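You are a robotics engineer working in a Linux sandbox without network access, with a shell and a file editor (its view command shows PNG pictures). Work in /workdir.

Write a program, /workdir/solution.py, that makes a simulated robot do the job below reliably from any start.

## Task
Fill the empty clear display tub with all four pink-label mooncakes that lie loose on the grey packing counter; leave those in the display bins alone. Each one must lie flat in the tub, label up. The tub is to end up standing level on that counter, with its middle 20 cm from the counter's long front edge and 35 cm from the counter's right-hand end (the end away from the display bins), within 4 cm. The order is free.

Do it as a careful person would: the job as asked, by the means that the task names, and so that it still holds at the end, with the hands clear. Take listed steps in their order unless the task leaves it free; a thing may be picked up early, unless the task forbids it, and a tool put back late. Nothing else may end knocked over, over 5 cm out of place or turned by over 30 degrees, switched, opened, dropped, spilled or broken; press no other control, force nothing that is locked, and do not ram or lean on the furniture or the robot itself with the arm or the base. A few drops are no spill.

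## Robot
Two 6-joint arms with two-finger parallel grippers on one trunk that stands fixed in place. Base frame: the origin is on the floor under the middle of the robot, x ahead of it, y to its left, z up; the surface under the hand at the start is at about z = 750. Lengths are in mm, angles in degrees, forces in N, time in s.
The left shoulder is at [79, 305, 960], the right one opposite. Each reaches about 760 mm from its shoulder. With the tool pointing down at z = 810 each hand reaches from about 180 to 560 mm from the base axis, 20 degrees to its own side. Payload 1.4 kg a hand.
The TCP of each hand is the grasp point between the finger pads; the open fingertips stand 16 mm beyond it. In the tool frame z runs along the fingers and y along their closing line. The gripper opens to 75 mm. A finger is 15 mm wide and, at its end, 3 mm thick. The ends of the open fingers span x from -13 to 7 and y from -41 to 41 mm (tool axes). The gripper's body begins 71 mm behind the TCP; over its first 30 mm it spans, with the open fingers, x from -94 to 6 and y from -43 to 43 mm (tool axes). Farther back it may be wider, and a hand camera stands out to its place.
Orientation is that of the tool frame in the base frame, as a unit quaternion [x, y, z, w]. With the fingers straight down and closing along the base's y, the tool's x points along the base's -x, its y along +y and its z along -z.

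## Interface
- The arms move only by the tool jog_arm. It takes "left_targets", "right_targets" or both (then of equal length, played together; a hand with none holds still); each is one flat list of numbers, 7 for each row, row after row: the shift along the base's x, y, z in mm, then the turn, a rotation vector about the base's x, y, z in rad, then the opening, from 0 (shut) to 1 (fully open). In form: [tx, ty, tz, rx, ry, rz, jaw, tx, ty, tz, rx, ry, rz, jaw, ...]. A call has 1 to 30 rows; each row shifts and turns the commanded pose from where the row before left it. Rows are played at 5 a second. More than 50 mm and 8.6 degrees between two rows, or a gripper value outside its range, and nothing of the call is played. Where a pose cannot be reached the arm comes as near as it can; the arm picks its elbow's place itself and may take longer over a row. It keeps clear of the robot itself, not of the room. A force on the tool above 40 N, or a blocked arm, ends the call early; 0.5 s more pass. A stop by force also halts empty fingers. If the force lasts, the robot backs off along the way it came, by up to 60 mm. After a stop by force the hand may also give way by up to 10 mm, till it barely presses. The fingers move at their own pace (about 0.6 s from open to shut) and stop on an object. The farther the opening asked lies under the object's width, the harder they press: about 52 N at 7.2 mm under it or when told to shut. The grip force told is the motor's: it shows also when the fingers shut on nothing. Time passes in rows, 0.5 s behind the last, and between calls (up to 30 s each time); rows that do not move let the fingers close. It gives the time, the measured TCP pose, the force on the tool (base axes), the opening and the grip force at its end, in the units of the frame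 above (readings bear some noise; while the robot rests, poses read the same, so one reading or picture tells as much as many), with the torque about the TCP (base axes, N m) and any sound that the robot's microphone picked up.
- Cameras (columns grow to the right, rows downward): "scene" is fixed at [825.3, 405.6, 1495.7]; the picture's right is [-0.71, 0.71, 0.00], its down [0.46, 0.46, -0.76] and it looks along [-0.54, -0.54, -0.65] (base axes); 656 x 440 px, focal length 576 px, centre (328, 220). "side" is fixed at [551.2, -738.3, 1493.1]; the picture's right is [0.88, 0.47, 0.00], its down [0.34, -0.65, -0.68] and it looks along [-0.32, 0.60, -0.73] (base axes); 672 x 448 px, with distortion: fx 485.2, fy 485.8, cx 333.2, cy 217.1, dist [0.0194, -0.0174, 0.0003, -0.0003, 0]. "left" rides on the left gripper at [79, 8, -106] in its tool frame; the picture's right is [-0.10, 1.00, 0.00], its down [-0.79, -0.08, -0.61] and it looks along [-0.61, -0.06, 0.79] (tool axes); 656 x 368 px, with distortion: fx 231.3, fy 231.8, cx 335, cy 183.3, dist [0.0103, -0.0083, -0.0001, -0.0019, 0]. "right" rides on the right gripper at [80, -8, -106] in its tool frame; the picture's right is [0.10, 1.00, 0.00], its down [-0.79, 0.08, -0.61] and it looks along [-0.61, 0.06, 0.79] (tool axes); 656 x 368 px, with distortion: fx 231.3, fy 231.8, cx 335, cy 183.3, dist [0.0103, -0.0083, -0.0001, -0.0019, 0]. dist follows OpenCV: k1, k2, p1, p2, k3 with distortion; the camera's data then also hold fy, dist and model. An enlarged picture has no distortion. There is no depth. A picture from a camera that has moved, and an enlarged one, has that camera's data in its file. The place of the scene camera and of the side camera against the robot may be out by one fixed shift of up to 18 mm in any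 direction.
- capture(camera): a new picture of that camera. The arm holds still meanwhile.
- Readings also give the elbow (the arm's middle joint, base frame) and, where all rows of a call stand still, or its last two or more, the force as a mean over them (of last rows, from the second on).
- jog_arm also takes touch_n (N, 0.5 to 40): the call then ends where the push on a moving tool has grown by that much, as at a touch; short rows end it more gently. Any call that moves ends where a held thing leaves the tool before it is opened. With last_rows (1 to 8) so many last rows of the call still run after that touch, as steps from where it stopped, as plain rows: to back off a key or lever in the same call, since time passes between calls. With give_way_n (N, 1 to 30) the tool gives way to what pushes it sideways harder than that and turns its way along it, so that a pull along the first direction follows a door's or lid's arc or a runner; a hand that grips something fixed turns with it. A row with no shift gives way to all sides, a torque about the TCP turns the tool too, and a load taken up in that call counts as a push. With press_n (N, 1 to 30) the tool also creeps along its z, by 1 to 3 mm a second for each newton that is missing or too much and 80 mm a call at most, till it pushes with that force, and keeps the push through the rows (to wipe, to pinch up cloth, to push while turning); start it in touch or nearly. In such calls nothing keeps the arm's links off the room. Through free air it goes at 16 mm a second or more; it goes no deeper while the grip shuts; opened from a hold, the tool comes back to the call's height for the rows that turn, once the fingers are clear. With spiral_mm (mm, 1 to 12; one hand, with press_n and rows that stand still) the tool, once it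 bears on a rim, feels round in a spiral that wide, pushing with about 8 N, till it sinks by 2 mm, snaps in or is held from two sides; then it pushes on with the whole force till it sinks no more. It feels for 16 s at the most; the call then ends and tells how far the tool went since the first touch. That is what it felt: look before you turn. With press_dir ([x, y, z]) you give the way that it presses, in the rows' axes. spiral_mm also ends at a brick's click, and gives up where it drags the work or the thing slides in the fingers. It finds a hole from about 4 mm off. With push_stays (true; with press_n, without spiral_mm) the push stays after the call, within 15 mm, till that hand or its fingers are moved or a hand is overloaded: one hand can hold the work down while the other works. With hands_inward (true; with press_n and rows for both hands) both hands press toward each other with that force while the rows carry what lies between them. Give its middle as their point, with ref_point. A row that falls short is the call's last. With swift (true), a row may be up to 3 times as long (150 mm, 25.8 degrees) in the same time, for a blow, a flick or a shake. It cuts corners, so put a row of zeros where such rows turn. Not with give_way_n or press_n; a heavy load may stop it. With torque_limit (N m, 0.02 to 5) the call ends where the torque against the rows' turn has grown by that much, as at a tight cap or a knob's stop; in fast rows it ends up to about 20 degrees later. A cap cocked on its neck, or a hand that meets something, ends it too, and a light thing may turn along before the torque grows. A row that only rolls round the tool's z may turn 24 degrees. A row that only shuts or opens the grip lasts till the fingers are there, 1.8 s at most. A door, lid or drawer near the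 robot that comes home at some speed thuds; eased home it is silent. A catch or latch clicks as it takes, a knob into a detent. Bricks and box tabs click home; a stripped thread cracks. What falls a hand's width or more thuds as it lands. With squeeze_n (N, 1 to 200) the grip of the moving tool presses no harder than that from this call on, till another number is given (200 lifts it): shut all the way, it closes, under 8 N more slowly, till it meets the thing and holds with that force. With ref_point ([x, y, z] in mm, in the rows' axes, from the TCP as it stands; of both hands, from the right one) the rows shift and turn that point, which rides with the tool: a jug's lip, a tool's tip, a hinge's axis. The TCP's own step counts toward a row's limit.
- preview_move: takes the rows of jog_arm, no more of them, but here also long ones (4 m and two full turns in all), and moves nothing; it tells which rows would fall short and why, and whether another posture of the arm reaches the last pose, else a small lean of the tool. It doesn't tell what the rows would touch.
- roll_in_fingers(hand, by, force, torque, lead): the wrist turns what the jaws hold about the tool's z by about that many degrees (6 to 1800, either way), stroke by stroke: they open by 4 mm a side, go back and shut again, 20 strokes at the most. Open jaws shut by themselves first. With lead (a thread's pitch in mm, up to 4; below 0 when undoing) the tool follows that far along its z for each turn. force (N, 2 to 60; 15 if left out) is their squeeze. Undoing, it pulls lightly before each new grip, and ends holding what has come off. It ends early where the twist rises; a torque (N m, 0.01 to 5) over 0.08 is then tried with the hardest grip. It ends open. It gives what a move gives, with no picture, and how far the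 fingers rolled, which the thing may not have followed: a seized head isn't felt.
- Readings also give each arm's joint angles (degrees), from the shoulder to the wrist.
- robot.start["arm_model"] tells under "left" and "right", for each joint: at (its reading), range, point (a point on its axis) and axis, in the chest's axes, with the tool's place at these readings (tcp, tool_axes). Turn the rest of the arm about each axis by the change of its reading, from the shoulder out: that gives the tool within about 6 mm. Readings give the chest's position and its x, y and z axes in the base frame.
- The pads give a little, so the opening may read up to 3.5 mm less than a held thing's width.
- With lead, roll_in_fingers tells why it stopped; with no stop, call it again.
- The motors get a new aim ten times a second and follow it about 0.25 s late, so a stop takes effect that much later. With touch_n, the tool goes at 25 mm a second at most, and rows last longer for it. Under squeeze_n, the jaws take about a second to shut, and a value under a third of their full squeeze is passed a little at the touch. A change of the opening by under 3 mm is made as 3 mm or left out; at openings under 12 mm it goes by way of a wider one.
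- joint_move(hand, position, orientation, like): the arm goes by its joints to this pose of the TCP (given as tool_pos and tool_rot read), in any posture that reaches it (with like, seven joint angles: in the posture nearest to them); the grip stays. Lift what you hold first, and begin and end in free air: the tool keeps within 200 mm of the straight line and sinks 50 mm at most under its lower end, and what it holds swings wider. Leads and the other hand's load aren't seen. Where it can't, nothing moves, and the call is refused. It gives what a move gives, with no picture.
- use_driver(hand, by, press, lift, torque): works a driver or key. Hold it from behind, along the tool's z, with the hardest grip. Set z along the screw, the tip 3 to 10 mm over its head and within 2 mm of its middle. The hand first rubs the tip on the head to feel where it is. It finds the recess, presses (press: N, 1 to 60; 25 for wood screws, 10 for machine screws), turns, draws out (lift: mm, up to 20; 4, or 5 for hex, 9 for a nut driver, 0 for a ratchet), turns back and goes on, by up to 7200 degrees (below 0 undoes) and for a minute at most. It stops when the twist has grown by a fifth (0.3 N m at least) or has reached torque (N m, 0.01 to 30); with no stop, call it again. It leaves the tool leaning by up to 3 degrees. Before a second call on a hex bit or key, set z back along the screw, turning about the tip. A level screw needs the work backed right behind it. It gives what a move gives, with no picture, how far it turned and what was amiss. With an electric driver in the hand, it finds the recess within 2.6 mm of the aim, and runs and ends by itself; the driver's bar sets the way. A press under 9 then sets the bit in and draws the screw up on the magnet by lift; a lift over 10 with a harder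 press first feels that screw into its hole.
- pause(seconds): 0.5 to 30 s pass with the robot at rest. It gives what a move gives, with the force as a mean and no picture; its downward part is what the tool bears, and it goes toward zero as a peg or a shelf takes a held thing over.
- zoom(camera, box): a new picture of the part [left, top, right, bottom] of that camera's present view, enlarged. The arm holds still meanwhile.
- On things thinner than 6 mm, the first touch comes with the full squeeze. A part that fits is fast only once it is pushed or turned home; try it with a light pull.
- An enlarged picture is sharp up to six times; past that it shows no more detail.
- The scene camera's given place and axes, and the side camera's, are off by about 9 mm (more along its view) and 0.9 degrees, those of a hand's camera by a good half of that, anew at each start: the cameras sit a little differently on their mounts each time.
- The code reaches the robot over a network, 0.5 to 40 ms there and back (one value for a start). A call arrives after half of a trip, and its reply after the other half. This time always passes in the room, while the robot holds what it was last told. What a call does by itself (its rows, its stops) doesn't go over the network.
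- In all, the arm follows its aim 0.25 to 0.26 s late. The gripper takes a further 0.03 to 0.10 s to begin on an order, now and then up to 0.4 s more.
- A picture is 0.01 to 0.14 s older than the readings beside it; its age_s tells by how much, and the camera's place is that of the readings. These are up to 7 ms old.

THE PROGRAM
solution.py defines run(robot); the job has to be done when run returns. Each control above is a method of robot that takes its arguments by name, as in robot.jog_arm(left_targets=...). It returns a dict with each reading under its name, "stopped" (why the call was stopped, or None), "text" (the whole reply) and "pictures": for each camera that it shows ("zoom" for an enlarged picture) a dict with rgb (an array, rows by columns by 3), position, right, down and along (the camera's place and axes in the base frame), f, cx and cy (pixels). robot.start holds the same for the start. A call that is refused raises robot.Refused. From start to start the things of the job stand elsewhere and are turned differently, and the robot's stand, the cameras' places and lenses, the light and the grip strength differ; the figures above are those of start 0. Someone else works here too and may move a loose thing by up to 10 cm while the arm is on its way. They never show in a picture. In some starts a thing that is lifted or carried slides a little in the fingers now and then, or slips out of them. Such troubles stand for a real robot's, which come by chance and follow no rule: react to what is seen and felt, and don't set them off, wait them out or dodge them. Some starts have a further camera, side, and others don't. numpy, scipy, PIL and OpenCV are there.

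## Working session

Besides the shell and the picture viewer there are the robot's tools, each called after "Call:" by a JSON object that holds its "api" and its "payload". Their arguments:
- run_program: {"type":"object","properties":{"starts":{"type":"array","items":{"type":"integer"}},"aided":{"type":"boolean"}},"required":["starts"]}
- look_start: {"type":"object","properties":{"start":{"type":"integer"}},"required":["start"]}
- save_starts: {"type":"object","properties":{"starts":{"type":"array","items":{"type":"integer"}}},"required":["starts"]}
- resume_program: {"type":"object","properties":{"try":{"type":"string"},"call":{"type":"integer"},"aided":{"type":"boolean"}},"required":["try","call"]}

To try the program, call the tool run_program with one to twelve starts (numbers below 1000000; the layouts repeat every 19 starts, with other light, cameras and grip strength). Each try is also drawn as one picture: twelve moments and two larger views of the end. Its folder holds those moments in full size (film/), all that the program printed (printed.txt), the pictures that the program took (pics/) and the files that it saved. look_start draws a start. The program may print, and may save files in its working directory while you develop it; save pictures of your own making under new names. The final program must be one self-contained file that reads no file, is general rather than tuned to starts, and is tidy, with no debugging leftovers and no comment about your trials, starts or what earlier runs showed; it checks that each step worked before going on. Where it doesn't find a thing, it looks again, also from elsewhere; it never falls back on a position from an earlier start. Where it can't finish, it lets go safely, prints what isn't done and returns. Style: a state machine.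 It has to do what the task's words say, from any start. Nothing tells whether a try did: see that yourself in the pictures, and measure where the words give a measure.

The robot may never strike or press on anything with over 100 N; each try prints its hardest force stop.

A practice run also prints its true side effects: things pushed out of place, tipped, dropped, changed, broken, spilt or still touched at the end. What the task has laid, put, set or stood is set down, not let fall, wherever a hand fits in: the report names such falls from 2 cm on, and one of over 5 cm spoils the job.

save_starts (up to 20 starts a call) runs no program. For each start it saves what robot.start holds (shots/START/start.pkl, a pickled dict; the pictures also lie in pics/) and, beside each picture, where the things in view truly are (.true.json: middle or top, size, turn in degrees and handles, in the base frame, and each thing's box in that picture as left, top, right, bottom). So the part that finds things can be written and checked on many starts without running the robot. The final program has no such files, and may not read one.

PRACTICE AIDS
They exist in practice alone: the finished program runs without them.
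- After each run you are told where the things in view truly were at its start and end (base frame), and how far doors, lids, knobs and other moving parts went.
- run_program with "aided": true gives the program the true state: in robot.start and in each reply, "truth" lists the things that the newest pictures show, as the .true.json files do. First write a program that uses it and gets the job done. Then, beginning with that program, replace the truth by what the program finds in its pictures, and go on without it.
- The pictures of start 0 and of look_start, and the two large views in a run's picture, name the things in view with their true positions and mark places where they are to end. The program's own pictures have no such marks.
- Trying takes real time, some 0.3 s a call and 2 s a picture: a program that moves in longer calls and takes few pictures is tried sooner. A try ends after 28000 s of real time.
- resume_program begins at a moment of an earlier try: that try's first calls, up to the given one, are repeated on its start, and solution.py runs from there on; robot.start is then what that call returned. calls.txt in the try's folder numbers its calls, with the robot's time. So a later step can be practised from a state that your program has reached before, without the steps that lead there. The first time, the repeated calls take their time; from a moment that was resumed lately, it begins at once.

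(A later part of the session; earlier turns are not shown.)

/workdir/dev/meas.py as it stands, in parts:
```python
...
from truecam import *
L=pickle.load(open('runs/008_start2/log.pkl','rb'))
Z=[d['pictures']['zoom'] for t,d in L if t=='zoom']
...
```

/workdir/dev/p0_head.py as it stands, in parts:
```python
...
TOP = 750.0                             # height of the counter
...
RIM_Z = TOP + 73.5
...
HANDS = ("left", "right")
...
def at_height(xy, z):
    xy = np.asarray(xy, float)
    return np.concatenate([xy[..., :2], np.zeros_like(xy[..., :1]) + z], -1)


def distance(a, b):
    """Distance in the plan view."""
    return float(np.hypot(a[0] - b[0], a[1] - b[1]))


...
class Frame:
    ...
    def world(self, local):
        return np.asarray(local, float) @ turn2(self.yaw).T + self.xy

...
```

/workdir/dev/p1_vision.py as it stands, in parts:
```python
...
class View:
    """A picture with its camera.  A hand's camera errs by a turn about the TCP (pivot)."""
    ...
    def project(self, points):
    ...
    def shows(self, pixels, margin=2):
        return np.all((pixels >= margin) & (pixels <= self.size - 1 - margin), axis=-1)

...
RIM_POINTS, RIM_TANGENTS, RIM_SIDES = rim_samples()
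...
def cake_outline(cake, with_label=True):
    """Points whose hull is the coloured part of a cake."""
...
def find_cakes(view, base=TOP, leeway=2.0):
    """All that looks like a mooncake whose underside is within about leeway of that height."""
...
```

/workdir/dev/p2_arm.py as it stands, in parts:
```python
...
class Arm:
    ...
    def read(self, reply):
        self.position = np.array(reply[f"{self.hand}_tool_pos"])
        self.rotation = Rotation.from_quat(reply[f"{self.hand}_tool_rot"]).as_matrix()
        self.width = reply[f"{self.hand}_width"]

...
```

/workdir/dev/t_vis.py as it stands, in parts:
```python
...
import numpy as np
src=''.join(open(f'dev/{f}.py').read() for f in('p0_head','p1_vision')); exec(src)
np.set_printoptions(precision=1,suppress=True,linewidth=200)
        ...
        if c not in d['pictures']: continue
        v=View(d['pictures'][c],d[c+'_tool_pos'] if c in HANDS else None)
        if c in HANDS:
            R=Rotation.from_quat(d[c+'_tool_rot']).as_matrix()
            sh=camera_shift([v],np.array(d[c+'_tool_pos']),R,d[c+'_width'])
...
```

Call:
{"api": "run_program", "payload": {"starts": [0], "aided": true}}

```text
start 0: the program ran to its end; ended at 211 s after 129 calls; force stops 0; side effects: none; picture: runs/009_start0/film.png
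truly, at the start (base frame, mm): mooncake middle [368.0, 69.0, 762.0], turned -13.0 degrees; clear display tub top [393.0, -226.0, 754.0], turned 11.0 degrees; mooncake middle [410.0, -21.0, 762.0], turned 0.0 degrees; mooncake middle [278.0, -479.0, 762.0], turned -26.0 degrees; mooncake middle [492.0, 98.0, 762.0], turned 156.0 degrees; clear display tub middle [393.0, -226.0, 787.0], turned 11.0 degrees; packing counter top [580.0, 85.0, 750.0], turned -90.0 degrees; shop scale tare button middle [527.0, 415.0, 814.0], slid to -0.0 (shut 0.0, open 2.0); shop scale middle [670.0, 475.0, 960.0], turned -90.0 degrees; red-label pastry middle [670.0, -221.0, 762.0], turned -90.0 degrees
truly, at the end (base frame, mm): mooncake middle [453.0, -371.0, 766.0]; clear display tub top [389.0, -341.0, 754.0], turned 11.0 degrees; mooncake middle [428.0, -287.0, 766.0]; mooncake middle [340.0, -398.0, 766.0]; mooncake middle [323.0, -306.0, 766.0]; clear display tub middle [389.0, -341.0, 787.0], turned 11.0 degrees; packing counter top [580.0, 85.0, 750.0], turned -90.0 degrees; shop scale tare button middle [527.0, 415.0, 814.0], slid to -0.0 (shut 0.0, open 2.0)
truly, parts that move: shop scale tare button slides from 0 (shut) to 2 (open) mm: -0 at the start, -0 to -0 on the way, -0 at the end; green print button slides from 0 (shut) to 3 (open) mm: -0 at the start, -0 to -0 on the way, -0 at the end; printer power switch turns from -10 (shut) to 10 (open) degrees: 10 at the start, 10 to 10 on the way, 10 at the end; printer cover turns from 0 (shut) to 105 (open) degrees: -0 at the start, -0 to -0 on the way, -0 at the end
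[-0.8  1.1] pick -29/0
[20 24s] grip off [-0.3  2.1 -0.8] z 767.9 w 55.2
[23 33s] carry slot [ 344.  -284.6] 63/0 w 55.2 tub [ 395.8 -225.7] 11.0
[24 33s] aim slot [ 342.6 -281.8] 63/0 w 55.2 tub [ 391.7 -220.7] 13.4
[31 45s] set_down [ 338.9 -280.6] y68 b754.1 l0.97 m0.4 err[-4.1  3.4] off slot [-3.7  1.2]
[32 49s] choose left [498.5 101. ] -> [ 320.3 -188.4]
[34 52s] inspect [478.8 111. ] y158 b749.7 l0.97 m0.4 err[-13.2  13. ] pick -24/25 clutter 0 nearest 219
[43 59s] reach [492. 105.] y158 b741.2 l1.03 m1.3 err[0. 7.] pick -24/25
[46 66s] grip off [-0.2 -0.4 -0.3] z 759.9 w 55.2
[49 73s] carry slot [ 320.3 -188.4] -92/25 w 55.2 tub [ 391.7 -220.7] 13.4
[50 73s] aim slot [ 332.4 -178.6] -92/25 w 55.2 tub [ 402.7 -213.2] 11.5
[57 86s] set_down [ 325.6 -168.6] y88 b753.2 l1.03 m0.4 err[-0.4 25.4] off slot [-6.8 10. ]
[58 92s] choose right [373.2  72.5] -> [ 473.  -247.9]
[60 96s] inspect [362.1  72.2] y-10 b749.9 l0.99 m0.5 err[-5.9  3.2] pick -9/30 clutter 0 nearest 270
[68 105s] reach [372.7  66.9] y-9 b748.2 l0.89 m1.5 err[ 4.7 -2.1] pick -10/30
[71 111s] grip off [ 1.1 -1.1  1.6] z 768.8 w 55.2
[75 118s] carry slot [ 473.  -247.9] -43/30 w 55.1 tub [ 402.7 -213.2] 11.5
[78 120s] aim slot [ 457.7 -263.3] -45/30 w 55.1 tub [ 385.9 -231.9] 14.1
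[85 132s] set_down [ 449.5 -256.7] y-44 b754.5 l0.94 m0.4 err[-6.5  0.3] off slot [-8.2  6.7]
[85 132s] choose right [414.6 -17.5] -> [ 432.9 -164.4]
[87 137s] inspect [402.9 -16.9] y3 b749.9 l0.98 m0.5 err[-7.1  4.1] pick -30/40 clutter 0 nearest 295
[94 146s] reach [414.2 -29.2] y3 b745.9 l0.89 m1.5 err[ 4.2 -8.2] pick -41/40
[98 152s] grip off [ 3.2 -0.3  2.3] z 767.2 w 60.1
[102 164s] carry slot [ 432.9 -164.4] 70/35 w 50.2 tub [ 385.9 -231.9] 14.1
[103 164s] aim slot [ 441.1 -157.8] 70/35 w 50.2 tub [ 392.4 -224. ] 12.6
[113 178s] set_down [ 434.9 -166.8] y115 b749.9 l1.00 m0.9 err[4.9 6.2] off slot [-6.2 -9. ]
[113 178s] choose 
[113 178s] measure shift [  -5.5 -117.5] tub [ 392.4 -224. ] 12.6 true [ 393. -226.  787.] counter [ 185.4 -690.6] -0.2 w 75.0
[120 196s] take_tub shift [  -5.5 -117.5] tub [ 387.5 -227.4] 13.1 true [ 393. -226.  787.] counter [ 185.4 -690.6] -0.2 w 4.0
[126 207s] slide_tub shift [  -5.5 -117.5] tub [ 382.  -344.9] 13.1 true [ 393. -226.  787.] counter [ 185.4 -690.6] -0.2 w 75.0
[128 209s] measure shift [-6.7 -9.7] tub [ 390.3 -333.8] 13.1 true [ 389. -341.  787.] counter [ 195.9 -700.3] 2.0 w 75.0
Done: the four cakes lie in the tub, and it stands at its place.
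[129 211s] finish
```

View /workdir/runs/009_start0/film.png

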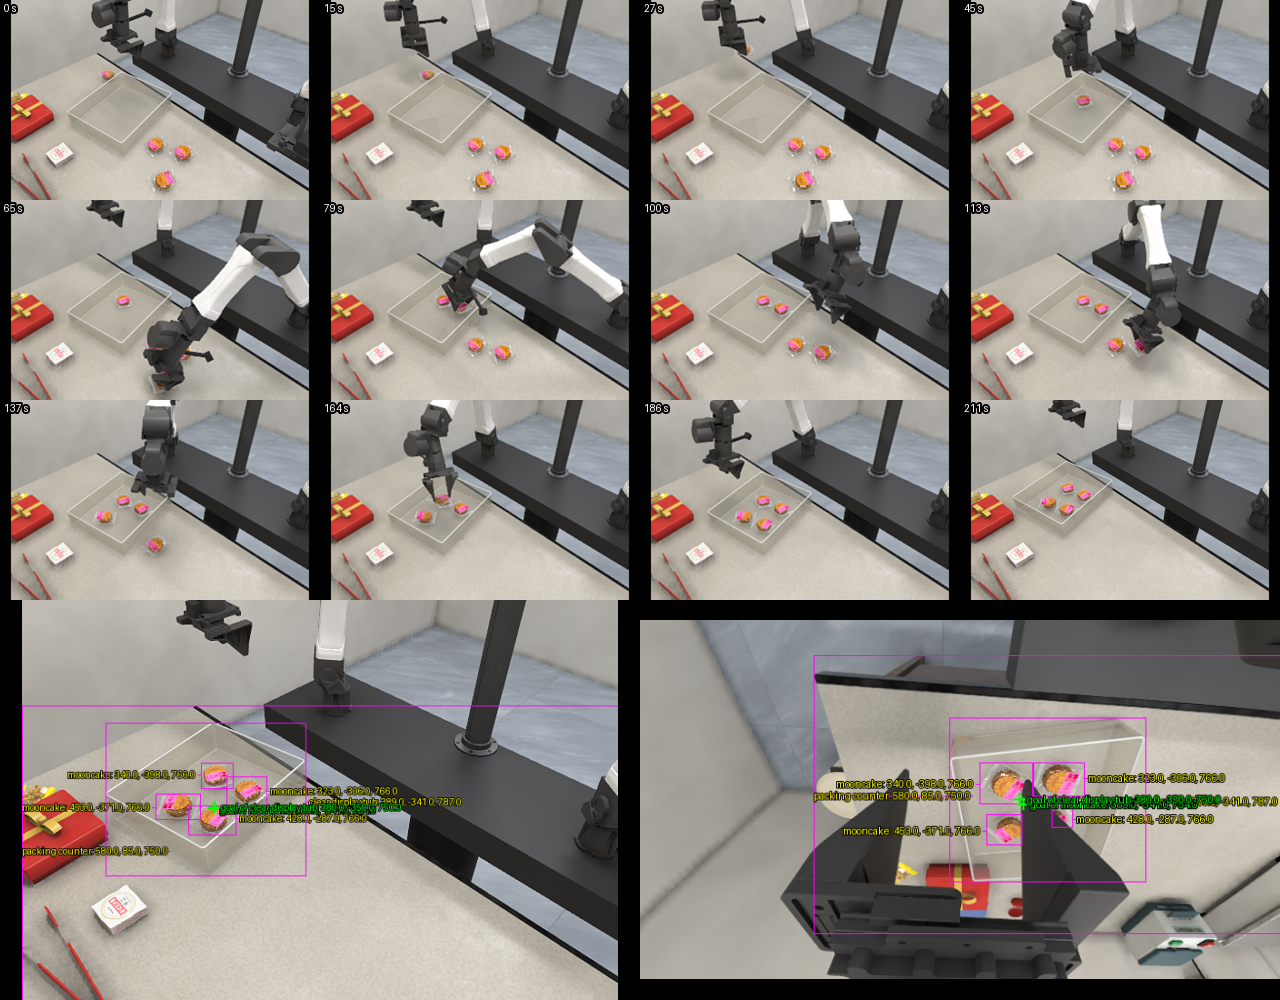

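```bash
cd /workdir && head -12 runs/009_start0/printed.txt | cut -c1-200; ls runs/009_start0/pics | tr '\n' ' '
```

```text
[4 4s] prepare [array([5.1, 5. , 0.7]), array([ 0.9, -0.3,  0.2])]
[10 10s] survey tub [ 395.8 -225.7] 11.0 true [ 393. -226.  787.] counter [ 185.4 -690.6] -0.2
      [498.5 101. ] y156 b751.0 l0.97 m0.4 err[6.5 3. ]
      [ 279.7 -481.6] y-24 b751.1 l1.08 m0.5 err[ 1.7 -2.6]
      [373.2  72.5] y-15 b751.0 l1.07 m0.4 err[5.2 3.5]
      [414.6 -17.5] y-2 b751.0 l1.05 m0.5 err[4.6 3.5]
[10 10s] choose right [ 279.7 -481.6] -> [ 344.  -284.6]
[12 14s] inspect [ 277.7 -472.6] y-23 b749.9 l0.96 m0.5 err[-0.3  6.4] pick -28/0 clutter 0 nearest 321
[18 19s] reach [ 277.2 -477.9] y-24 b749.7 l0.92 m0.6 err[-0.8  1.1] pick -29/0
[20 24s] grip off [-0.3  2.1 -0.8] z 767.9 w 55.2
[23 33s] carry slot [ 344.  -284.6] 63/0 w 55.2 tub [ 395.8 -225.7] 11.0
[24 33s] aim slot [ 342.6 -281.8] 63/0 w 55.2 tub [ 391.7 -220.7] 13.4
000_left.json 000_left.png 000_right.json 000_right.png 000_scene.json 000_scene.png 000_side.json 000_side.png 002_left.json 002_left.png 004_right.json 004_right.png 005_scene.json 005_scene.png 006_side.json 006_side.png 008_right.json 008_right.png 011_right.json 011_right.png 013_right.json 013_right.png 016_right.json 016_right.png 020_right.json 020_right.png 029_right.json 029_right.png 038_right.json 038_right.png 042_left.json 042_left.png 044_left.json 044_left.png 049_left.json 049_left.png 052_left.json 052_left.png 061_left.json 061_left.png 070_left.json 070_left.png 074_right.json 074_right.png 077_right.json 077_right.png 081_right.json 081_right.png 083_right.json 083_right.png 093_right.json 093_right.png 096_right.json 096_right.png 104_right.json 104_right.png 107_right.json 107_right.png 109_right.json 109_right.png 113_right.json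 113_right.png 115_right.json 115_right.png 126_right.json 126_right.png 137_right.json 137_right.png 139_right.json 139_right.png 155_right.json 155_right.png 
```

```bash
cd /workdir && cat > dev/lib.py <<'E'
import pickle,sys,glob,re
exec(''.join(open(f'/workdir/dev/{f}.py').read() for f in('p0_head','p1_vision','p2_arm','p3_plan','p4_job')))
np.set_printoptions(precision=1,suppress=True,linewidth=200)
def rundir(r): return glob.glob(f'/workdir/runs/{int(r):03d}_*')[0]
def load(r): return pickle.load(open(rundir(r)+'/log.pkl','rb'))
def view_of(e):
    p=dict(e['picture']); p['rgb']=cv2.imdecode(p['rgb'],1); c=e['camera']
    if c not in HANDS: return View(p)
    v=View(p,e['last'][c+'_tool_pos']); v.place+=Rotation.from_quat(e['last'][c+'_tool_rot']).as_matrix()@e['shift']; return v
def truths(e,name): return [t for t in (e['truth'] or []) if t['name']==name and 'centre' in t]
def draw_cake(im,v,k,col=(0,255,0)):
    h=cv2.convexHull(np.rint(v.project(cake_outline(k))*16).astype(np.int32)); cv2.polylines(im,[h],True,col,1,cv2.LINE_AA,4)
def draw_tub(im,v,t,col=(0,255,255)):
    for p in v.project(at_height(t.world(RIM_POINTS),RIM_Z)):
        if v.shows(p): cv2.circle(im,tuple(np.rint(p).astype(int)),1,col,-1)
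def sheet(ims,cols,path='/workdir/tmp/a.png',scale=1):
    h=max(i.shape[0] for i in ims); w=max(i.shape[1] for i in ims); rows=-(-len(ims)//cols)
    o=np.zeros((rows*h,cols*w,3),np.uint8)
    for n,i in enumerate(ims): o[n//cols*h:n//cols*h+i.shape[0],n%cols*w:n%cols*w+i.shape[1]]=i
    if scale!=1: o=cv2.resize(o,None,fx=scale,fy=scale,interpolation=cv2.INTER_AREA if scale<1 else cv2.INTER_CUBIC)
    cv2.imwrite(path,o[...,::-1])
def tag(im,s): cv2.putText(im,s,(3,14),0,0.5,(0,0,255),1,cv2.LINE_AA); return im
E
cat > dev/v_close.py <<'E'
exec(open('/workdir/dev/lib.py').read())
ims=[]
for r in sys.argv[1:]:
  for e in load(r):
    if e['kind']=='cap' and e['state']=='reach' and e['last'][e['camera']+'_tool_pos'][2]<860:
        v=view_of(e); im=v.rgb.copy(); ks=find_cakes(v,TOP,6.0); pos=e['last'][e['camera']+'_tool_pos']
        if not ks: ims.append(tag(im[20:240,210:470].copy(),'none')); continue
        k=min(ks,key=lambda k:distance(k.xy,pos)); draw_cake(im,v,k)
        ims.append(tag(im[20:240,210:470].copy(),f"{r}/{e['n']} b{k.base:.0f} m{k.misfit:.1f} z{pos[2]:.0f}"))
sheet(ims,int(np.ceil(np.sqrt(len(ims)*1.1))),scale=1.6 if len(ims)<7 else 1)
E
python3 dev/v_close.py 9
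```

```text
(no output)
```

View /workdir/tmp/a.png

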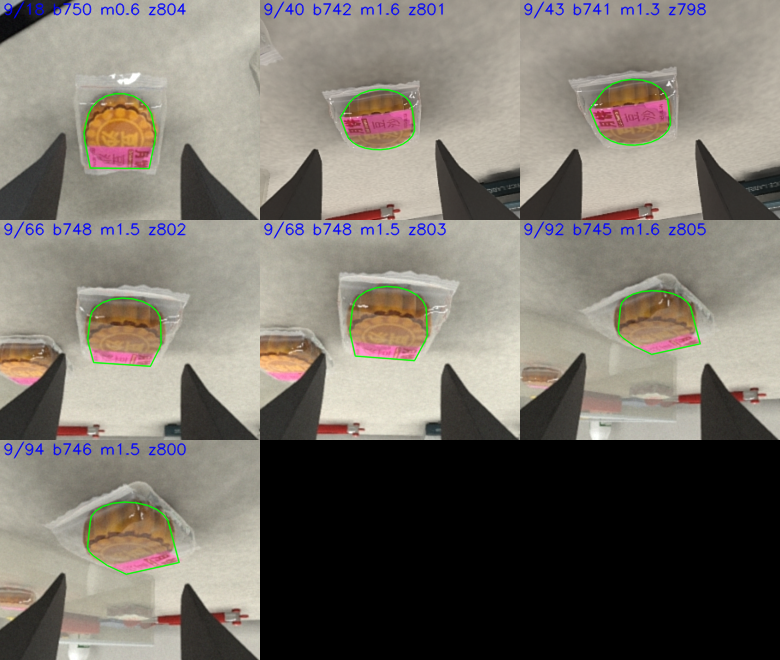

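Call:
{"api": "run_program", "payload": {"starts": [1,2,3,4,5,6], "aided": true}}

```text
start 1: the program ran to its end; ended at 296 s after 189 calls; force stops 0; side effects: none; picture: runs/010_start1/film.png
truly, at the start (base frame, mm): mooncake middle [402.0, 100.0, 762.0], turned -161.0 degrees; clear display tub top [431.0, -238.0, 754.0], turned -12.0 degrees; mooncake middle [518.0, -14.0, 762.0], turned 12.0 degrees; mooncake middle [277.0, -563.0, 762.0], turned -7.0 degrees; mooncake middle [653.0, 25.0, 762.0], turned 128.0 degrees; clear display tub middle [431.0, -238.0, 787.0], turned -12.0 degrees; packing counter top [630.0, 85.0, 750.0], turned -90.0 degrees
truly, at the end (base frame, mm): mooncake middle [472.0, -386.0, 766.0]; clear display tub top [429.0, -340.0, 754.0], turned -10.0 degrees; mooncake middle [496.0, -298.0, 767.0]; mooncake middle [363.0, -371.0, 766.0]; mooncake middle [385.0, -273.0, 767.0]; clear display tub middle [429.0, -340.0, 787.0], turned -10.0 degrees; packing counter top [630.0, 85.0, 750.0], turned -90.0 degrees; shop scale tare button middle [577.0, 415.0, 814.0], slid to -0.0 (shut 0.0, open 2.0)
truly, parts that move: shop scale tare button slides from 0 (shut) to 2 (open) mm: -0 at the start, -0 to -0 on the way, -0 at the end; right counter cupboard door turns from 0 (shut) to 108 (open) degrees: 0 at the start, 0 to 0 on the way, 0 at the end; green print button slides from 0 (shut) to 3 (open) mm: -0 at the start, -0 to -0 on the way, -0 at the end; printer power switch turns from -10 (shut) to 10 (open) degrees: 10 at the start, 10 to 10 on the way, 10 at the end; left counter cupboard door turns from 0 (shut) to 108 (open) degrees: 0 at the start, 0 to 0 on the way, 0 at the end;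 printer cover turns from 0 (shut) to 105 (open) degrees: -0 at the start, -0 to -0 on the way, -0 at the end
] set_down [ 494.9 -192.6] y51 b751.1 l0.93 m0.8 err[-4.1  7.4] off slot [-8.3  2. ]
[104 152s] choose left [660.6  27.3] -> [ 380.5 -176.1]
[106 157s] inspect [644.8  29.9] y137 b750.1 l0.98 m0.7 err[-8.2  4.9] pick -35/40 clutter 25 nearest 138
[114 163s] reach [637.5  38.7] y143 b757.0 l0.79 m2.9 err[-15.5  13.7] pick -35/40
   STOP 117 stopped in row 2 (left hand): the force on the tool changed by as much as was asked; the commanded pose now lies on the row's line, as far along as th [632.3, 42.6, 776.4] [-2.0, 0.5, -0.3]
[118 171s] grip off [ 2.8 -0.7  7.3] z 783.3 w 37.5
carry: the cake is not in the fingers
[122 178s] recover 
[127 186s] survey tub [ 433.9 -235.1] 168.1 true [ 431. -238.  787.] counter [ 231.2 -667.8] -0.8
      [ 367.2 -267. ] y39 b751.0 l1.03 m0.5 err[2.2 3. ]
      [ 500.  -196.6] y44 b750.9 l0.83 m0.7 err[1.  3.4]
      [ 476.3 -287.3] y145 b750.5 l0.45 m1.7 err[ 4.3 -1.3]
      [599.1  74. ] y113 b750.9 l0.58 m1.5 err[ 8.1 -4. ]
[128 189s] choose left [599.1  74. ] -> [ 383.1 -175.4]
[130 193s] inspect [582.5  80.7] y90 b749.1 l0.94 m1.2 err[-8.5  2.7] pick -73/35 clutter 0 nearest 231
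[139 202s] reach [585.7  73.8] y101 b743.9 l1.16 m1.5 err[-5.3 -4.2] pick -73/35
[143 208s] grip off [ 0.4 -1.9  4.8] z 767.7 w 55.7
[147 217s] carry slot [ 383.1 -175.4] -106/35 w 51.8 tub [ 433.9 -235.1] 168.1
[148 217s] aim slot [ 379.  -172.2] -106/35 w 51.8 tub [ 433.7 -228.4] 172.0
[156 230s] set_down [ 375. -165.] y62 b748.3 l1.01 m1.1 err[-13.   7.] off slot [-4.   7.1]
[156 230s] choose 
[156 230s] measure shift [  2.1 -92. ] tub [ 433.7 -228.4] 172.0 true [ 431. -238.  787.] counter [ 231.2 -667.8] -0.8 w 74.8
[164 253s] take_tub shift [  2.1 -92. ] tub [ 431.2 -234.5] 168.2 true [ 431. -238.  787.] counter [ 231.2 -667.8] -0.8 w 4.5
[170 263s] slide_tub shift [  2.1 -92. ] tub [ 433.3 -326.5] 168.2 true [ 431. -238.  787.] counter [ 231.2 -667.8] -0.8 w 74.8
[172 265s] measure shift [  4.7 -24.6] tub [ 434.5 -319.4] 168.4 true [ 428. -324.  787.] counter [ 234.7 -691.3] -0.8 w 74.8
[179 282s] take_tub shift [  4.7 -24.6] tub [ 428.1 -319.1] 168.8 true [ 428. -324.  787.] counter [ 234.7 -691.3] -0.8 w 4.8
[186 292s] slide_tub shift [  4.7 -24.6] tub [ 432.8 -343.7] 168.8 true [ 428. -324.  787.] counter [ 234.7 -691.3] -0.8 w 75.0
[188 294s] measure shift [ 3.  -9.6] tub [ 436.7 -336.1] 168.8 true [ 429. -340.  787.] counter [ 233.6 -692.2] -1.0 w 75.0
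Done: the four cakes lie in the tub, and it stands at its place.
[189 296s] finish

start 2: the program ran to its end; ended at 561 s after 358 calls; force stops 0; side effects: none; picture: runs/010_start2/film.png
truly, at the start (base frame, mm): mooncake middle [363.0, 265.0, 762.0], turned -104.0 degrees; clear display tub top [371.0, -94.0, 754.0], turned -88.0 degrees; mooncake middle [475.0, 192.0, 762.0], turned 15.0 degrees; mooncake middle [407.0, -417.0, 762.0], turned -177.0 degrees; mooncake middle [736.0, 137.0, 762.0], turned -45.0 degrees; clear display tub middle [371.0, -94.0, 787.0], turned -88.0 degrees; packing counter top [630.0, 185.0, 750.0], turned -90.0 degrees; shop scale tare button middle [577.0, 515.0, 814.0], slid to -0.0 (shut 0.0, open 2.0)
truly, at the end (base frame, mm): mooncake middle [326.0, -38.0, 766.0]; clear display tub top [371.0, -95.0, 754.0], turned -88.0 degrees; mooncake middle [420.0, -160.0, 767.0]; mooncake middle [330.0, -155.0, 766.0]; mooncake middle [736.0, 136.0, 762.0]; clear display tub middle [371.0, -95.0, 787.0], turned -88.0 degrees; packing counter top [630.0, 185.0, 750.0], turned -90.0 degrees; shop scale tare button middle [577.0, 515.0, 814.0], slid to -0.0 (shut 0.0, open 2.0)
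truly, parts that move: shop scale tare button slides from 0 (shut) to 2 (open) mm: -0 at the start, -0 to -0 on the way, -0 at the end; right counter cupboard door turns from 0 (shut) to 108 (open) degrees: 0 at the start, 0 to 0 on the way, 0 at the end; left counter cupboard door turns from 0 (shut) to 108 (open) degrees: 0 at the start, 0 to 0 on the way, 0 at the end; green print button slides from 0 (shut) to 3 (open) mm: -0 at the start, -0 to -0 on the way, -0 at the end; printer power switch turns from -10 (shut) to 10 (open) degrees: 10 at the start, 10 to 10 on the way, 10 at the end; printer cover turns from 0 (shut) to 105 (open) degrees: -0 at the start, -0 to -0 on the way, -0 at the end
2]
      [ 423.1 -158. ] y-33 b751.1 l1.05 m0.4 err[3.1 2. ]
      [742.  142.5] y-44 b751.0 l1.12 m0.4 err[6.  5.5]
[278 438s] choose left [742.  142.5] -> [418.4 -28.5]
[280 442s] inspect [726.4 139.2] y-40 b749.4 l0.94 m0.7 err[-9.6  2.2] pick -4/50 clutter 386 nearest 78
reach: the cake does not show where it was
[291 454s] recover 
[296 462s] survey tub [372.5 -92.3] 92.1 true [371. -95. 787.] counter [ 235.9 -598.9] 0.0
      [ 331.5 -153.7] y-139 b751.3 l1.15 m0.3 err[1.5 1.3]
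      [ 423.1 -158. ] y-34 b751.1 l1.08 m0.4 err[3.1 2. ]
      [328.  -36.1] y143 b751.1 l1.05 m0.5 err[2.  1.9]
      [741.8 142.2] y-44 b751.0 l1.12 m0.5 err[5.8 5.2]
[297 465s] choose left [741.8 142.2] -> [418.2 -28.6]
[299 469s] inspect [726.9 139.1] y-41 b749.5 l0.93 m0.7 err[-9.1  2.1] pick -24/50 clutter 376 nearest 80
reach: the cake does not show where it was
[307 478s] recover 
[312 487s] survey tub [372.8 -92.5] 92.1 true [371. -95. 787.] counter [ 235.9 -598.9] 0.0
      [ 331.9 -153.9] y-139 b751.3 l1.14 m0.4 err[1.9 1.1]
      [ 423.5 -158.3] y-33 b751.2 l1.05 m0.4 err[3.5 1.7]
      [328.3 -36. ] y145 b751.2 l1.10 m0.5 err[2.3 2. ]
      [742.1 142. ] y-44 b751.0 l1.11 m0.5 err[6.1 5. ]
[313 490s] choose left [742.1 142. ] -> [418.5 -28.8]
[315 494s] inspect [726.5 138.3] y-39 b749.5 l0.94 m0.7 err[-9.5  1.3] pick -24/50 clutter 379 nearest 81
reach: the cake does not show where it was
[322 504s] recover 
[327 512s] survey tub [372.8 -92.7] 92.1 true [371. -95. 787.] counter [ 235.9 -598.9] 0.0
      [ 331.9 -153.9] y-138 b751.3 l1.12 m0.4 err[1.9 1.1]
      [ 423.5 -158.6] y-33 b751.1 l1.06 m0.4 err[3.5 1.4]
      [327.9 -36.1] y144 b751.1 l1.09 m0.5 err[1.9 1.9]
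      [742.1 141.9] y-44 b751.0 l1.13 m0.5 err[6.1 4.9]
[328 515s] choose left [742.1 141.9] -> [418.5 -29. ]
[330 519s] inspect [726.6 138.7] y-40 b749.4 l0.93 m0.8 err[-9.4  1.7] pick -24/50 clutter 370 nearest 81
reach: the cake does not show where it was
[339 529s] recover 
[344 537s] survey tub [372.7 -92.4] 92.1 true [371. -95. 787.] counter [ 235.9 -598.9] 0.0
      [ 331.7 -153.5] y-139 b751.3 l1.14 m0.4 err[1.7 1.5]
      [ 423.  -158.3] y-34 b751.2 l1.06 m0.3 err[3.  1.7]
      [328.  -35.7] y143 b751.2 l1.07 m0.4 err[2.  2.3]
      [742.  142.3] y-44 b751.0 l1.13 m0.5 err[6.  5.3]
[345 541s] choose left [742.  142.3] -> [418.4 -28.6]
[347 545s] inspect [726.4 139. ] y-40 b749.5 l0.92 m0.7 err[-9.6  2. ] pick -4/50 clutter 384 nearest 79
reach: the cake does not show where it was
Not done.

start 3: the program ran to its end; ended at 214 s after 140 calls; force stops 0; side effects: none; picture: runs/010_start3/film.png
truly, at the start (base frame, mm): mooncake middle [283.0, 387.0, 762.0], turned 149.0 degrees; clear display tub top [458.0, 2.0, 754.0], turned 83.0 degrees; mooncake middle [391.0, 270.0, 762.0], turned -173.0 degrees; mooncake middle [281.0, -327.0, 762.0], turned -76.0 degrees; mooncake middle [571.0, 277.0, 762.0], turned -155.0 degrees; clear display tub middle [458.0, 2.0, 787.0], turned 83.0 degrees; packing counter top [630.0, 135.0, 750.0], turned -90.0 degrees; shop scale tare button middle [577.0, 465.0, 814.0], slid to -0.0 (shut 0.0, open 2.0)
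truly, at the end (base frame, mm): mooncake middle [393.0, -238.0, 766.0]; clear display tub top [432.0, -305.0, 754.0], turned 83.0 degrees; mooncake middle [488.0, -246.0, 766.0]; mooncake middle [381.0, -360.0, 766.0]; mooncake middle [464.0, -387.0, 766.0]; clear display tub middle [432.0, -305.0, 787.0], turned 83.0 degrees; packing counter top [630.0, 135.0, 750.0], turned -90.0 degrees; shop scale tare button middle [577.0, 465.0, 814.0], slid to -0.0 (shut 0.0, open 2.0)
truly, parts that move: shop scale tare button slides from 0 (shut) to 2 (open) mm: -0 at the start, -0 to -0 on the way, -0 at the end; printer power switch turns from -10 (shut) to 10 (open) degrees: 10 at the start, 10 to 10 on the way, 10 at the end; green print button slides from 0 (shut) to 3 (open) mm: -0 at the start, -0 to -0 on the way, -0 at the end; left counter cupboard door turns from 0 (shut) to 108 (open) degrees: 0 at the start, 0 to 0 on the way, 0 at the end; second counter drawer slides from 0 (shut) to 475 (open) mm: 0 at the start, 0 to 0 on the way, 0 at the end; printer cover turns from 0 (shut) to 105 (open) degrees: -0 at the start, -0 to -0 on the way, -0 at the end; top counter drawer slides from 0 (shut) to 475 (open) mm: 0 at the start, 0 to 0 on the way, 0 at the end
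] -39/30 w 59.0 tub [449.2 -15.5] 88.3
   STOP 57 stopped in row 7 (left hand): the force on the tool changed by as much as was asked; the commanded pose now lies on the row's line, as far along as th [488.5, -74.7, 815.0] [5.1, -3.9, -0.5]
[63 86s] set_down [485.4 -82.4] y162 b753.1 l1.13 m0.4 err[-5.6 -0.4] off slot [-9.9 -3.5]
[63 86s] choose left [279.9 393.9] -> [397.  48.]
[65 91s] inspect [280.8 377.9] y151 b750.1 l1.04 m0.4 err[-2.2 -9.1] pick -21/0 clutter 0 nearest 229
reach: the cake does not show where it was
[72 100s] recover 
[77 106s] survey tub [457.2   8.3] 83.5 true [458.   2. 787.] counter [ 240.6 -665.2] 0.5
      [ 283.  -324.6] y-78 b751.0 l1.10 m0.4 err[2.  2.4]
      [491.5 -75.4] y156 b751.3 l1.17 m0.4 err[0.5 6.6]
      [513.6  64. ] y-176 b751.0 l1.11 m0.4 err[-0.4  6. ]
      [301.1 337.1] y154 b751.0 l0.96 m0.8 err[-1.9  7.1]
[78 110s] choose left [301.1 337.1] -> [416.5  75.3]
[80 112s] inspect [297.9 322.4] y155 b750.1 l1.04 m0.3 err[-5.1 -7.6] pick -25/0 clutter 0 nearest 221
[89 120s] reach [298.  328.8] y156 b749.7 l1.01 m0.5 err[-5.  -1.2] pick -24/0
[91 125s] grip off [2.7 1.5 0.7] z 769.4 w 55.2
[94 131s] carry slot [416.5  75.3] -42/5 w 55.2 tub [457.2   8.3] 83.5
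[95 131s] aim slot [418.1  71.3] -42/5 w 55.2 tub [461.    5.7] 85.5
[102 143s] set_down [412.1  65.8] y140 b755.4 l1.09 m0.6 err[-7.9 -0.2] off slot [-6.  -5.5]
[103 147s] choose right [ 283.  -324.6] -> [408.3 -52.3]
[105 149s] inspect [ 283.6 -333.5] y-79 b750.0 l1.02 m0.6 err[ 2.6 -6.5] pick -69/0 clutter 0 nearest 680
[111 156s] reach [ 282.3 -330.8] y-80 b749.1 l0.98 m0.6 err[ 1.3 -3.8] pick -68/0
[113 161s] grip off [-1.8  1.1 -0.9] z 767.2 w 58.0
[116 168s] carry slot [408.3 -52.3] -5/5 w 54.6 tub [461.    5.7] 85.5
[117 168s] aim slot [404.7 -49.5] -5/5 w 54.6 tub [463.3   2.6] 79.4
[124 180s] set_down [412.4 -47.7] y-11 b754.9 l1.05 m0.4 err[4.4 6.3] off slot [7.7 1.8]
[124 180s] choose 
[124 180s] measure shift [ -25.8 -316. ] tub [463.3   2.6] 79.4 true [458.   2. 787.] counter [ 240.6 -665.2] 0.5 w 74.6
[131 195s] take_tub shift [ -25.8 -316. ] tub [470.7   2.5] 79.0 true [458.   2. 787.] counter [ 240.6 -665.2] 0.5 w 4.0
[137 209s] slide_tub shift [ -25.8 -316. ] tub [ 444.9 -313.6] 79.0 true [458.   2. 787.] counter [ 240.6 -665.2] 0.5 w 75.0
[139 212s] measure shift [1.4 5.4] tub [ 439.8 -318.5] 79.5 true [ 432. -305.  787.] counter [ 218.8 -649.3] -3.8 w 75.0
Done: the four cakes lie in the tub, and it stands at its place.
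[140 214s] finish

start 4: the program ran to its end; ended at 277 s after 172 calls; force stops 0; side effects: none; picture: runs/010_start4/film.png
truly, at the start (base frame, mm): mooncake middle [303.0, 290.0, 762.0], turned -93.0 degrees; clear display tub top [485.0, -94.0, 754.0], turned 175.0 degrees; mooncake middle [417.0, 307.0, 762.0], turned 132.0 degrees; mooncake middle [350.0, -293.0, 762.0], turned -18.0 degrees; mooncake middle [566.0, 203.0, 762.0], turned 105.0 degrees; clear display tub middle [485.0, -94.0, 787.0], turned 175.0 degrees; packing counter top [630.0, 85.0, 750.0], turned -90.0 degrees; shop scale tare button middle [577.0, 415.0, 814.0], slid to -0.0 (shut 0.0, open 2.0)
truly, at the end (base frame, mm): mooncake middle [504.0, -310.0, 766.0]; clear display tub top [437.0, -356.0, 754.0], turned 175.0 degrees; mooncake middle [380.0, -307.0, 766.0]; mooncake middle [488.0, -406.0, 766.0]; mooncake middle [368.0, -407.0, 766.0]; clear display tub middle [437.0, -356.0, 787.0], turned 175.0 degrees; packing counter top [630.0, 85.0, 750.0], turned -90.0 degrees; shop scale tare button middle [577.0, 415.0, 814.0], slid to -0.0 (shut 0.0, open 2.0)
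truly, parts that move: shop scale tare button slides from 0 (shut) to 2 (open) mm: -0 at the start, -0 to -0 on the way, -0 at the end; top counter drawer slides from 0 (shut) to 475 (open) mm: 0 at the start, 0 to 0 on the way, 0 at the end; printer power switch turns from -10 (shut) to 10 (open) degrees: 10 at the start, 10 to 10 on the way, 10 at the end; second counter drawer slides from 0 (shut) to 475 (open) mm: 0 at the start, 0 to 0 on the way, 0 at the end; green print button slides from 0 (shut) to 3 (open) mm: -0 at the start, -0 to -0 on the way, -0 at the end; third counter drawer slides from 0 (shut) to 475 (open) mm: 0 at the start, 0 to 0 on the way, 0 at the end; left counter cupboard door turns from 0 (shut) to 108 (open) degrees: 0 at the start, 0 to 0 on the way, 0 at the end; printer cover turns from 0 (shut) to 105 (open) degrees: -0 at the start, -0 to -0 on the way, -0 at the end
ose now lies on the row's line, as far along as t [304.0, 294.7, 791.8] [1.0, 3.4, 0.6]
grip: the hand is held up on its way down
[104 158s] recover 
[109 168s] survey tub [487.5 -91.7] 175.6 true [485. -94. 787.] counter [ 239.9 -706.1] 0.2
      [ 420.1 -143.9] y73 b751.1 l1.07 m0.4 err[3.1 2.1]
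      [431.2 -43.8] y80 b751.0 l1.08 m0.3 err[2.2 3.2]
      [ 540.8 -143.4] y53 b751.1 l1.20 m0.3 err[3.8 1.6]
      [304.4 293.7] y-93 b751.0 l1.03 m0.4 err[1.4 3.7]
[109 168s] choose right [304.4 293.7] -> [552.9 -48.5]
[111 171s] inspect [304.6 304.9] y-88 b750.0 l1.23 m0.5 err[ 1.6 14.9] pick 58/45 clutter 0 nearest 242
[119 179s] reach [305.8 300.7] y-84 b755.2 l1.38 m1.2 err[ 2.8 10.7] pick 58/45
[123 186s] grip off [-2.2  2.1  1.3] z 775.5 w 52.9
   STOP 126 stopped in row 6 (right hand): the held thing left the tool; the commanded pose is now the measured one [286.7, 257.3, 911.9] [2.3, 6.6, 0.8]
carry: the right arm was stopped in row 6 (right hand): the held thing left the tool; the commanded pose is now the measured one
[127 196s] recover 
[132 206s] survey tub [487.2 -92.1] 175.6 true [485. -94. 787.] counter [ 239.9 -706.1] 0.2
      [ 419.6 -144.5] y72 b751.1 l1.08 m0.4 err[2.6 1.5]
      [ 540.6 -143.7] y52 b751.1 l1.20 m0.3 err[3.6 1.3]
      [430.7 -44.4] y80 b750.9 l1.05 m0.5 err[1.7 2.6]
      [323.8 191.5] y-130 b751.0 l1.05 m0.4 err[1.8 3.5]
[132 206s] choose right [323.8 191.5] -> [552.7 -48.9]
[134 210s] inspect [323.9 197.6] y-132 b750.3 l1.29 m0.5 err[1.9 9.6] pick 52/25 clutter 0 nearest 272
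[140 215s] reach [322.1 191.7] y-128 b756.2 l1.13 m1.1 err[0.1 3.7] pick 52/25
[143 221s] grip off [ 1.1  0.  -1.8] z 773.4 w 54.9
[147 228s] carry slot [552.7 -48.9] 57/25 w 54.7 tub [487.2 -92.1] 175.6
[148 228s] aim slot [552.7 -47.3] 57/25 w 54.7 tub [487.8 -91.2] 176.4
[155 241s] set_down [556.8 -47.8] y-120 b755.2 l1.15 m0.7 err[3.8 2.2] off slot [ 4.1 -0.6]
[155 241s] choose 
[155 241s] measure shift [ -49.4 -264. ] tub [487.8 -91.2] 176.4 true [485. -94. 787.] counter [ 239.9 -706.1] 0.2 w 74.8
[163 259s] take_tub shift [ -49.4 -264. ] tub [481.6 -92.7] 176.5 true [485. -94. 787.] counter [ 239.9 -706.1] 0.2 w 4.2
[169 273s] slide_tub shift [ -49.4 -264. ] tub [ 432.1 -356.6] 176.5 true [485. -94. 787.] counter [ 239.9 -706.1] 0.2 w 75.0
[171 275s] measure shift [-4.5  5.4] tub [ 434.2 -353.2] 176.7 true [ 437. -356.  787.] counter [ 238.9 -702.9] 1.5 w 75.0
Done: the four cakes lie in the tub, and it stands at its place.
[172 277s] finish

start 5: the program ran to its end; ended at 529 s after 346 calls; force stops 0; side effects: mooncake tipped; picture: runs/010_start5/film.png
truly, at the start (base frame, mm): mooncake middle [266.0, 151.0, 762.0], turned 177.0 degrees; clear display tub top [410.0, -129.0, 754.0], turned 11.0 degrees; mooncake middle [466.0, 224.0, 762.0], turned 57.0 degrees; mooncake middle [329.0, -364.0, 762.0], turned 170.0 degrees; mooncake middle [579.0, 237.0, 762.0], turned 109.0 degrees; clear display tub middle [410.0, -129.0, 787.0], turned 11.0 degrees; packing counter top [630.0, 135.0, 750.0], turned -90.0 degrees
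truly, at the end (base frame, mm): mooncake middle [464.0, -170.0, 767.0]; clear display tub top [410.0, -129.0, 754.0], turned 11.0 degrees; mooncake middle [475.0, 215.0, 780.0]; mooncake middle [360.0, -184.0, 766.0]; mooncake middle [345.0, -88.0, 766.0]; clear display tub middle [410.0, -129.0, 787.0], turned 11.0 degrees; packing counter top [630.0, 135.0, 750.0], turned -90.0 degrees; shop scale tare button middle [577.0, 465.0, 814.0], slid to -0.0 (shut 0.0, open 2.0)
truly, parts that move: shop scale tare button slides from 0 (shut) to 2 (open) mm: -0 at the start, -0 to -0 on the way, -0 at the end; left counter cupboard door turns from 0 (shut) to 108 (open) degrees: 0 at the start, 0 to 0 on the way, 0 at the end; right counter cupboard door turns from 0 (shut) to 108 (open) degrees: 0 at the start, 0 to 0 on the way, 0 at the end; printer power switch turns from -10 (shut) to 10 (open) degrees: 10 at the start, 10 to 10 on the way, 10 at the end; green print button slides from 0 (shut) to 3 (open) mm: -0 at the start, -0 to -0 on the way, -0 at the end; printer cover turns from 0 (shut) to 105 (open) degrees: -0 at the start, -0 to -0 on the way, -0 at the end; spray bottle trigger turns from 0 (shut) to 20 (open) degrees: -0 at the start, -0 to -0 on the way, -0 at the end
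[ 340. -115.] y85 b758.5 l1.18 m0.8 err[ -5. -27.] off slot [ 4.2 -6.9]
[303 459s] choose left [588.9 233.8] -> [456.9 -81.7]
inspect: the cake does not show where it was
[306 466s] recover 
[311 472s] survey tub [ 413.  -131.5] 10.5 true [ 410. -129.  787.] counter [ 231.2 -645.7] -0.8
      [ 362.2 -187.1] y-103 b751.2 l1.14 m0.5 err[ 2.2 -3.1]
      [348.9 -89.5] y84 b751.0 l1.05 m0.4 err[ 3.9 -1.5]
      [ 466.6 -174.3] y-11 b751.0 l1.12 m0.4 err[ 2.6 -4.3]
[313 476s] search_cakes tub [ 413.  -131.5] 10.5 true [ 410. -129.  787.] counter [ 231.2 -645.7] -0.8
      [ 362.2 -187.1] y-103 b751.2 l1.14 m0.5 err[ 2.2 -3.1]
      [348.9 -89.5] y84 b751.0 l1.05 m0.4 err[ 3.9 -1.5]
      [ 466.6 -174.3] y-11 b751.0 l1.12 m0.4 err[ 2.6 -4.3]
      [ 667.9 -575.7] y0 b750.6 l0.00 m1.6 err[ 203.9 -405.7]
[313 476s] choose right [ 667.9 -575.7] -> [465.2 -73. ]
inspect: the cake does not show where it was
[316 481s] recover 
[321 487s] survey tub [ 413.5 -132.1] 10.5 true [ 410. -129.  787.] counter [ 231.2 -645.7] -0.8
      [ 362.6 -187.4] y-104 b751.2 l1.13 m0.4 err[ 2.6 -3.4]
      [349.6 -90.1] y85 b751.0 l1.03 m0.4 err[ 4.6 -2.1]
      [ 467.1 -174.9] y-11 b751.0 l1.12 m0.5 err[ 3.1 -4.9]
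[330 503s] search_cakes tub [ 413.5 -132.1] 10.5 true [ 410. -129.  787.] counter [ 231.2 -645.7] -0.8
      [ 354.7 -190.2] y-105 b751.1 l1.10 m0.3 err[-5.3 -6.2]
      [349.6 -90.1] y85 b751.0 l1.03 m0.4 err[ 4.6 -2.1]
      [ 461.1 -176.4] y-8 b750.2 l0.97 m1.5 err[-2.9 -6.4]
      [482.8 194.4] y115 b751.0 l0.47 m1.9 err[  7.8 -20.6]
[330 503s] choose left [482.8 194.4] -> [465.7 -73.6]
[332 505s] inspect [494.9 202. ] y108 b749.7 l0.51 m2.5 err[ 19.9 -13. ] pick -63/25 clutter 0 nearest 164
reach: the cake does not show where it was
[335 510s] recover 
[340 518s] survey tub [ 413.3 -131.8] 10.5 true [ 410. -129.  787.] counter [ 231.2 -645.7] -0.8
      [ 362.7 -187. ] y-103 b751.1 l1.12 m0.5 err[ 2.7 -3. ]
      [349.6 -90. ] y85 b751.0 l1.03 m0.3 err[ 4.6 -2. ]
      [ 466.9 -174.7] y-11 b751.0 l1.13 m0.5 err[ 2.9 -4.7]
[342 522s] search_cakes tub [ 413.3 -131.8] 10.5 true [ 410. -129.  787.] counter [ 231.2 -645.7] -0.8
      [ 362.7 -187. ] y-103 b751.1 l1.12 m0.5 err[ 2.7 -3. ]
      [349.6 -90. ] y85 b751.0 l1.03 m0.3 err[ 4.6 -2. ]
      [ 466.9 -174.7] y-11 b751.0 l1.13 m0.5 err[ 2.9 -4.7]
      [ 666.3 -575.6] y0 b750.7 l0.00 m1.5 err[ 202.3 -405.6]
[342 522s] choose right [ 666.3 -575.6] -> [465.5 -73.3]
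inspect: the cake does not show where it was
Not done.

start 6: the program ran to its end; ended at 341 s after 214 calls; force stops 0; side effects: none; picture: runs/010_start6/film.png
truly, at the start (base frame, mm): mooncake middle [368.0, 17.0, 762.0], turned 176.0 degrees; clear display tub top [439.0, -181.0, 754.0], turned -1.0 degrees; mooncake middle [491.0, 139.0, 762.0], turned -54.0 degrees; mooncake middle [410.0, -489.0, 762.0], turned 12.0 degrees; mooncake middle [684.0, 83.0, 762.0], turned 38.0 degrees; clear display tub middle [439.0, -181.0, 787.0], turned -1.0 degrees; packing counter top [680.0, 135.0, 750.0], turned -90.0 degrees
truly, at the end (base frame, mm): mooncake middle [541.0, -345.0, 766.0]; clear display tub top [485.0, -294.0, 754.0], turned -1.0 degrees; mooncake middle [422.0, -242.0, 766.0]; mooncake middle [424.0, -339.0, 766.0]; mooncake middle [537.0, -229.0, 766.0]; clear display tub middle [485.0, -294.0, 787.0], turned -1.0 degrees; packing counter top [680.0, 135.0, 750.0], turned -90.0 degrees; shop scale tare button middle [627.0, 465.0, 814.0], slid to -0.0 (shut 0.0, open 2.0)
truly, parts that move: shop scale tare button slides from 0 (shut) to 2 (open) mm: -0 at the start, -0 to -0 on the way, -0 at the end; green print button slides from 0 (shut) to 3 (open) mm: -0 at the start, -0 to -0 on the way, -0 at the end; printer power switch turns from -10 (shut) to 10 (open) degrees: 10 at the start, 10 to 10 on the way, 10 at the end; left counter cupboard door turns from 0 (shut) to 108 (open) degrees: 0 at the start, 0 to 0 on the way, 0 at the end; right counter cupboard door turns from 0 (shut) to 108 (open) degrees: 0 at the start, 0 to 0 on the way, 0 at the end; printer cover turns from 0 (shut) to 105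 (open) degrees: -0 at the start, -0 to -0 on the way, -0 at the end
s] survey tub [ 440.4 -177.7] -0.9 true [ 440. -181.  787.] counter [ 288.9 -650.5] 0.5
      [ 380.4 -224.3] y71 b751.2 l1.10 m0.5 err[0.4 3.7]
      [ 377.6 -127.7] y-108 b751.3 l1.16 m0.5 err[-0.4  3.3]
      [679.5  87.2] y36 b751.0 l1.09 m0.5 err[1.5 6.2]
      [367.3  21.9] y177 b751.0 l0.97 m0.5 err[-0.7  4.9]
[131 209s] choose left [679.5  87.2] -> [ 503.2 -130.6]
[133 213s] inspect [694.8  75.7] y41 b750.4 l1.15 m0.4 err[16.8 -5.3] pick -39/50 clutter 0 nearest 178
[142 221s] reach [677.8  75. ] y39 b758.4 l1.23 m1.0 err[-0.2 -6. ] pick -40/50
   STOP 144 stopped in row 4 (left hand): the force on the tool changed by as much as was asked; the commanded pose now lies on the row's line, as far along as th [675.3, 77.2, 787.0] [-13.6, 3.3, 1.7]
[146 228s] grip off [ 2.6 -0.2  7.8] z 785.2 w 56.2
[150 235s] carry slot [ 503.2 -130.6] -84/45 w 56.2 tub [ 440.4 -177.7] -0.9
[151 235s] aim slot [ 499.3 -143.2] -84/45 w 56.2 tub [ 439.1 -193.4] 2.1
set_down: the cake does not show where it was
[165 255s] recover 
[170 264s] survey tub [ 440.8 -177.5] -0.9 true [ 440. -181.  787.] counter [ 288.9 -650.5] 0.5
      [ 380.9 -224.2] y71 b751.1 l1.11 m0.5 err[0.9 3.8]
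      [ 377.9 -127.4] y-108 b751.2 l1.16 m0.4 err[-0.1  3.6]
      [ 493.6 -112.6] y-22 b751.0 l1.17 m0.4 err[1.6 5.4]
      [367.7  22.2] y177 b751.0 l0.97 m0.5 err[-0.3  5.2]
[170 264s] choose right [367.7  22.2] -> [ 502.  -226.5]
[172 267s] inspect [361.3  26.2] y174 b750.0 l1.08 m0.3 err[-6.7  9.2] pick 117/5 clutter 0 nearest 403
[181 279s] reach [364.9  19.4] y176 b751.9 l1.01 m0.5 err[-3.1  2.4] pick 67/5
[185 285s] grip off [-0.3  2.9  1.3] z 772.2 w 59.6
[189 292s] carry slot [ 502.  -226.5] 89/5 w 59.5 tub [ 440.8 -177.5] -0.9
[190 292s] aim slot [ 499.2 -230.8] 89/5 w 59.5 tub [ 438.6 -181. ] -1.7
[198 306s] set_down [ 498.5 -231.5] y-173 b752.3 l1.02 m1.0 err[2.5 2.5] off slot [-0.6 -0.7]
[198 306s] choose 
[198 306s] measure shift [  47.3 -117.7] tub [ 438.6 -181. ] -1.7 true [ 440. -181.  787.] counter [ 288.9 -650.5] 0.5 w 75.0
[205 325s] take_tub shift [  47.3 -117.7] tub [ 440.5 -181.5] -1.4 true [ 440. -181.  787.] counter [ 288.9 -650.5] 0.5 w 4.2
[211 337s] slide_tub shift [  47.3 -117.7] tub [ 487.8 -299.2] -1.4 true [ 440. -181.  787.] counter [ 288.9 -650.5] 0.5 w 75.0
[213 339s] measure shift [-2.6 -6.5] tub [ 487.8 -294.7] -1.5 true [ 485. -294.  787.] counter [ 283.7 -650.3] -0.2 w 75.0
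Done: the four cakes lie in the tub, and it stands at its place.
[214 341s] finish
```

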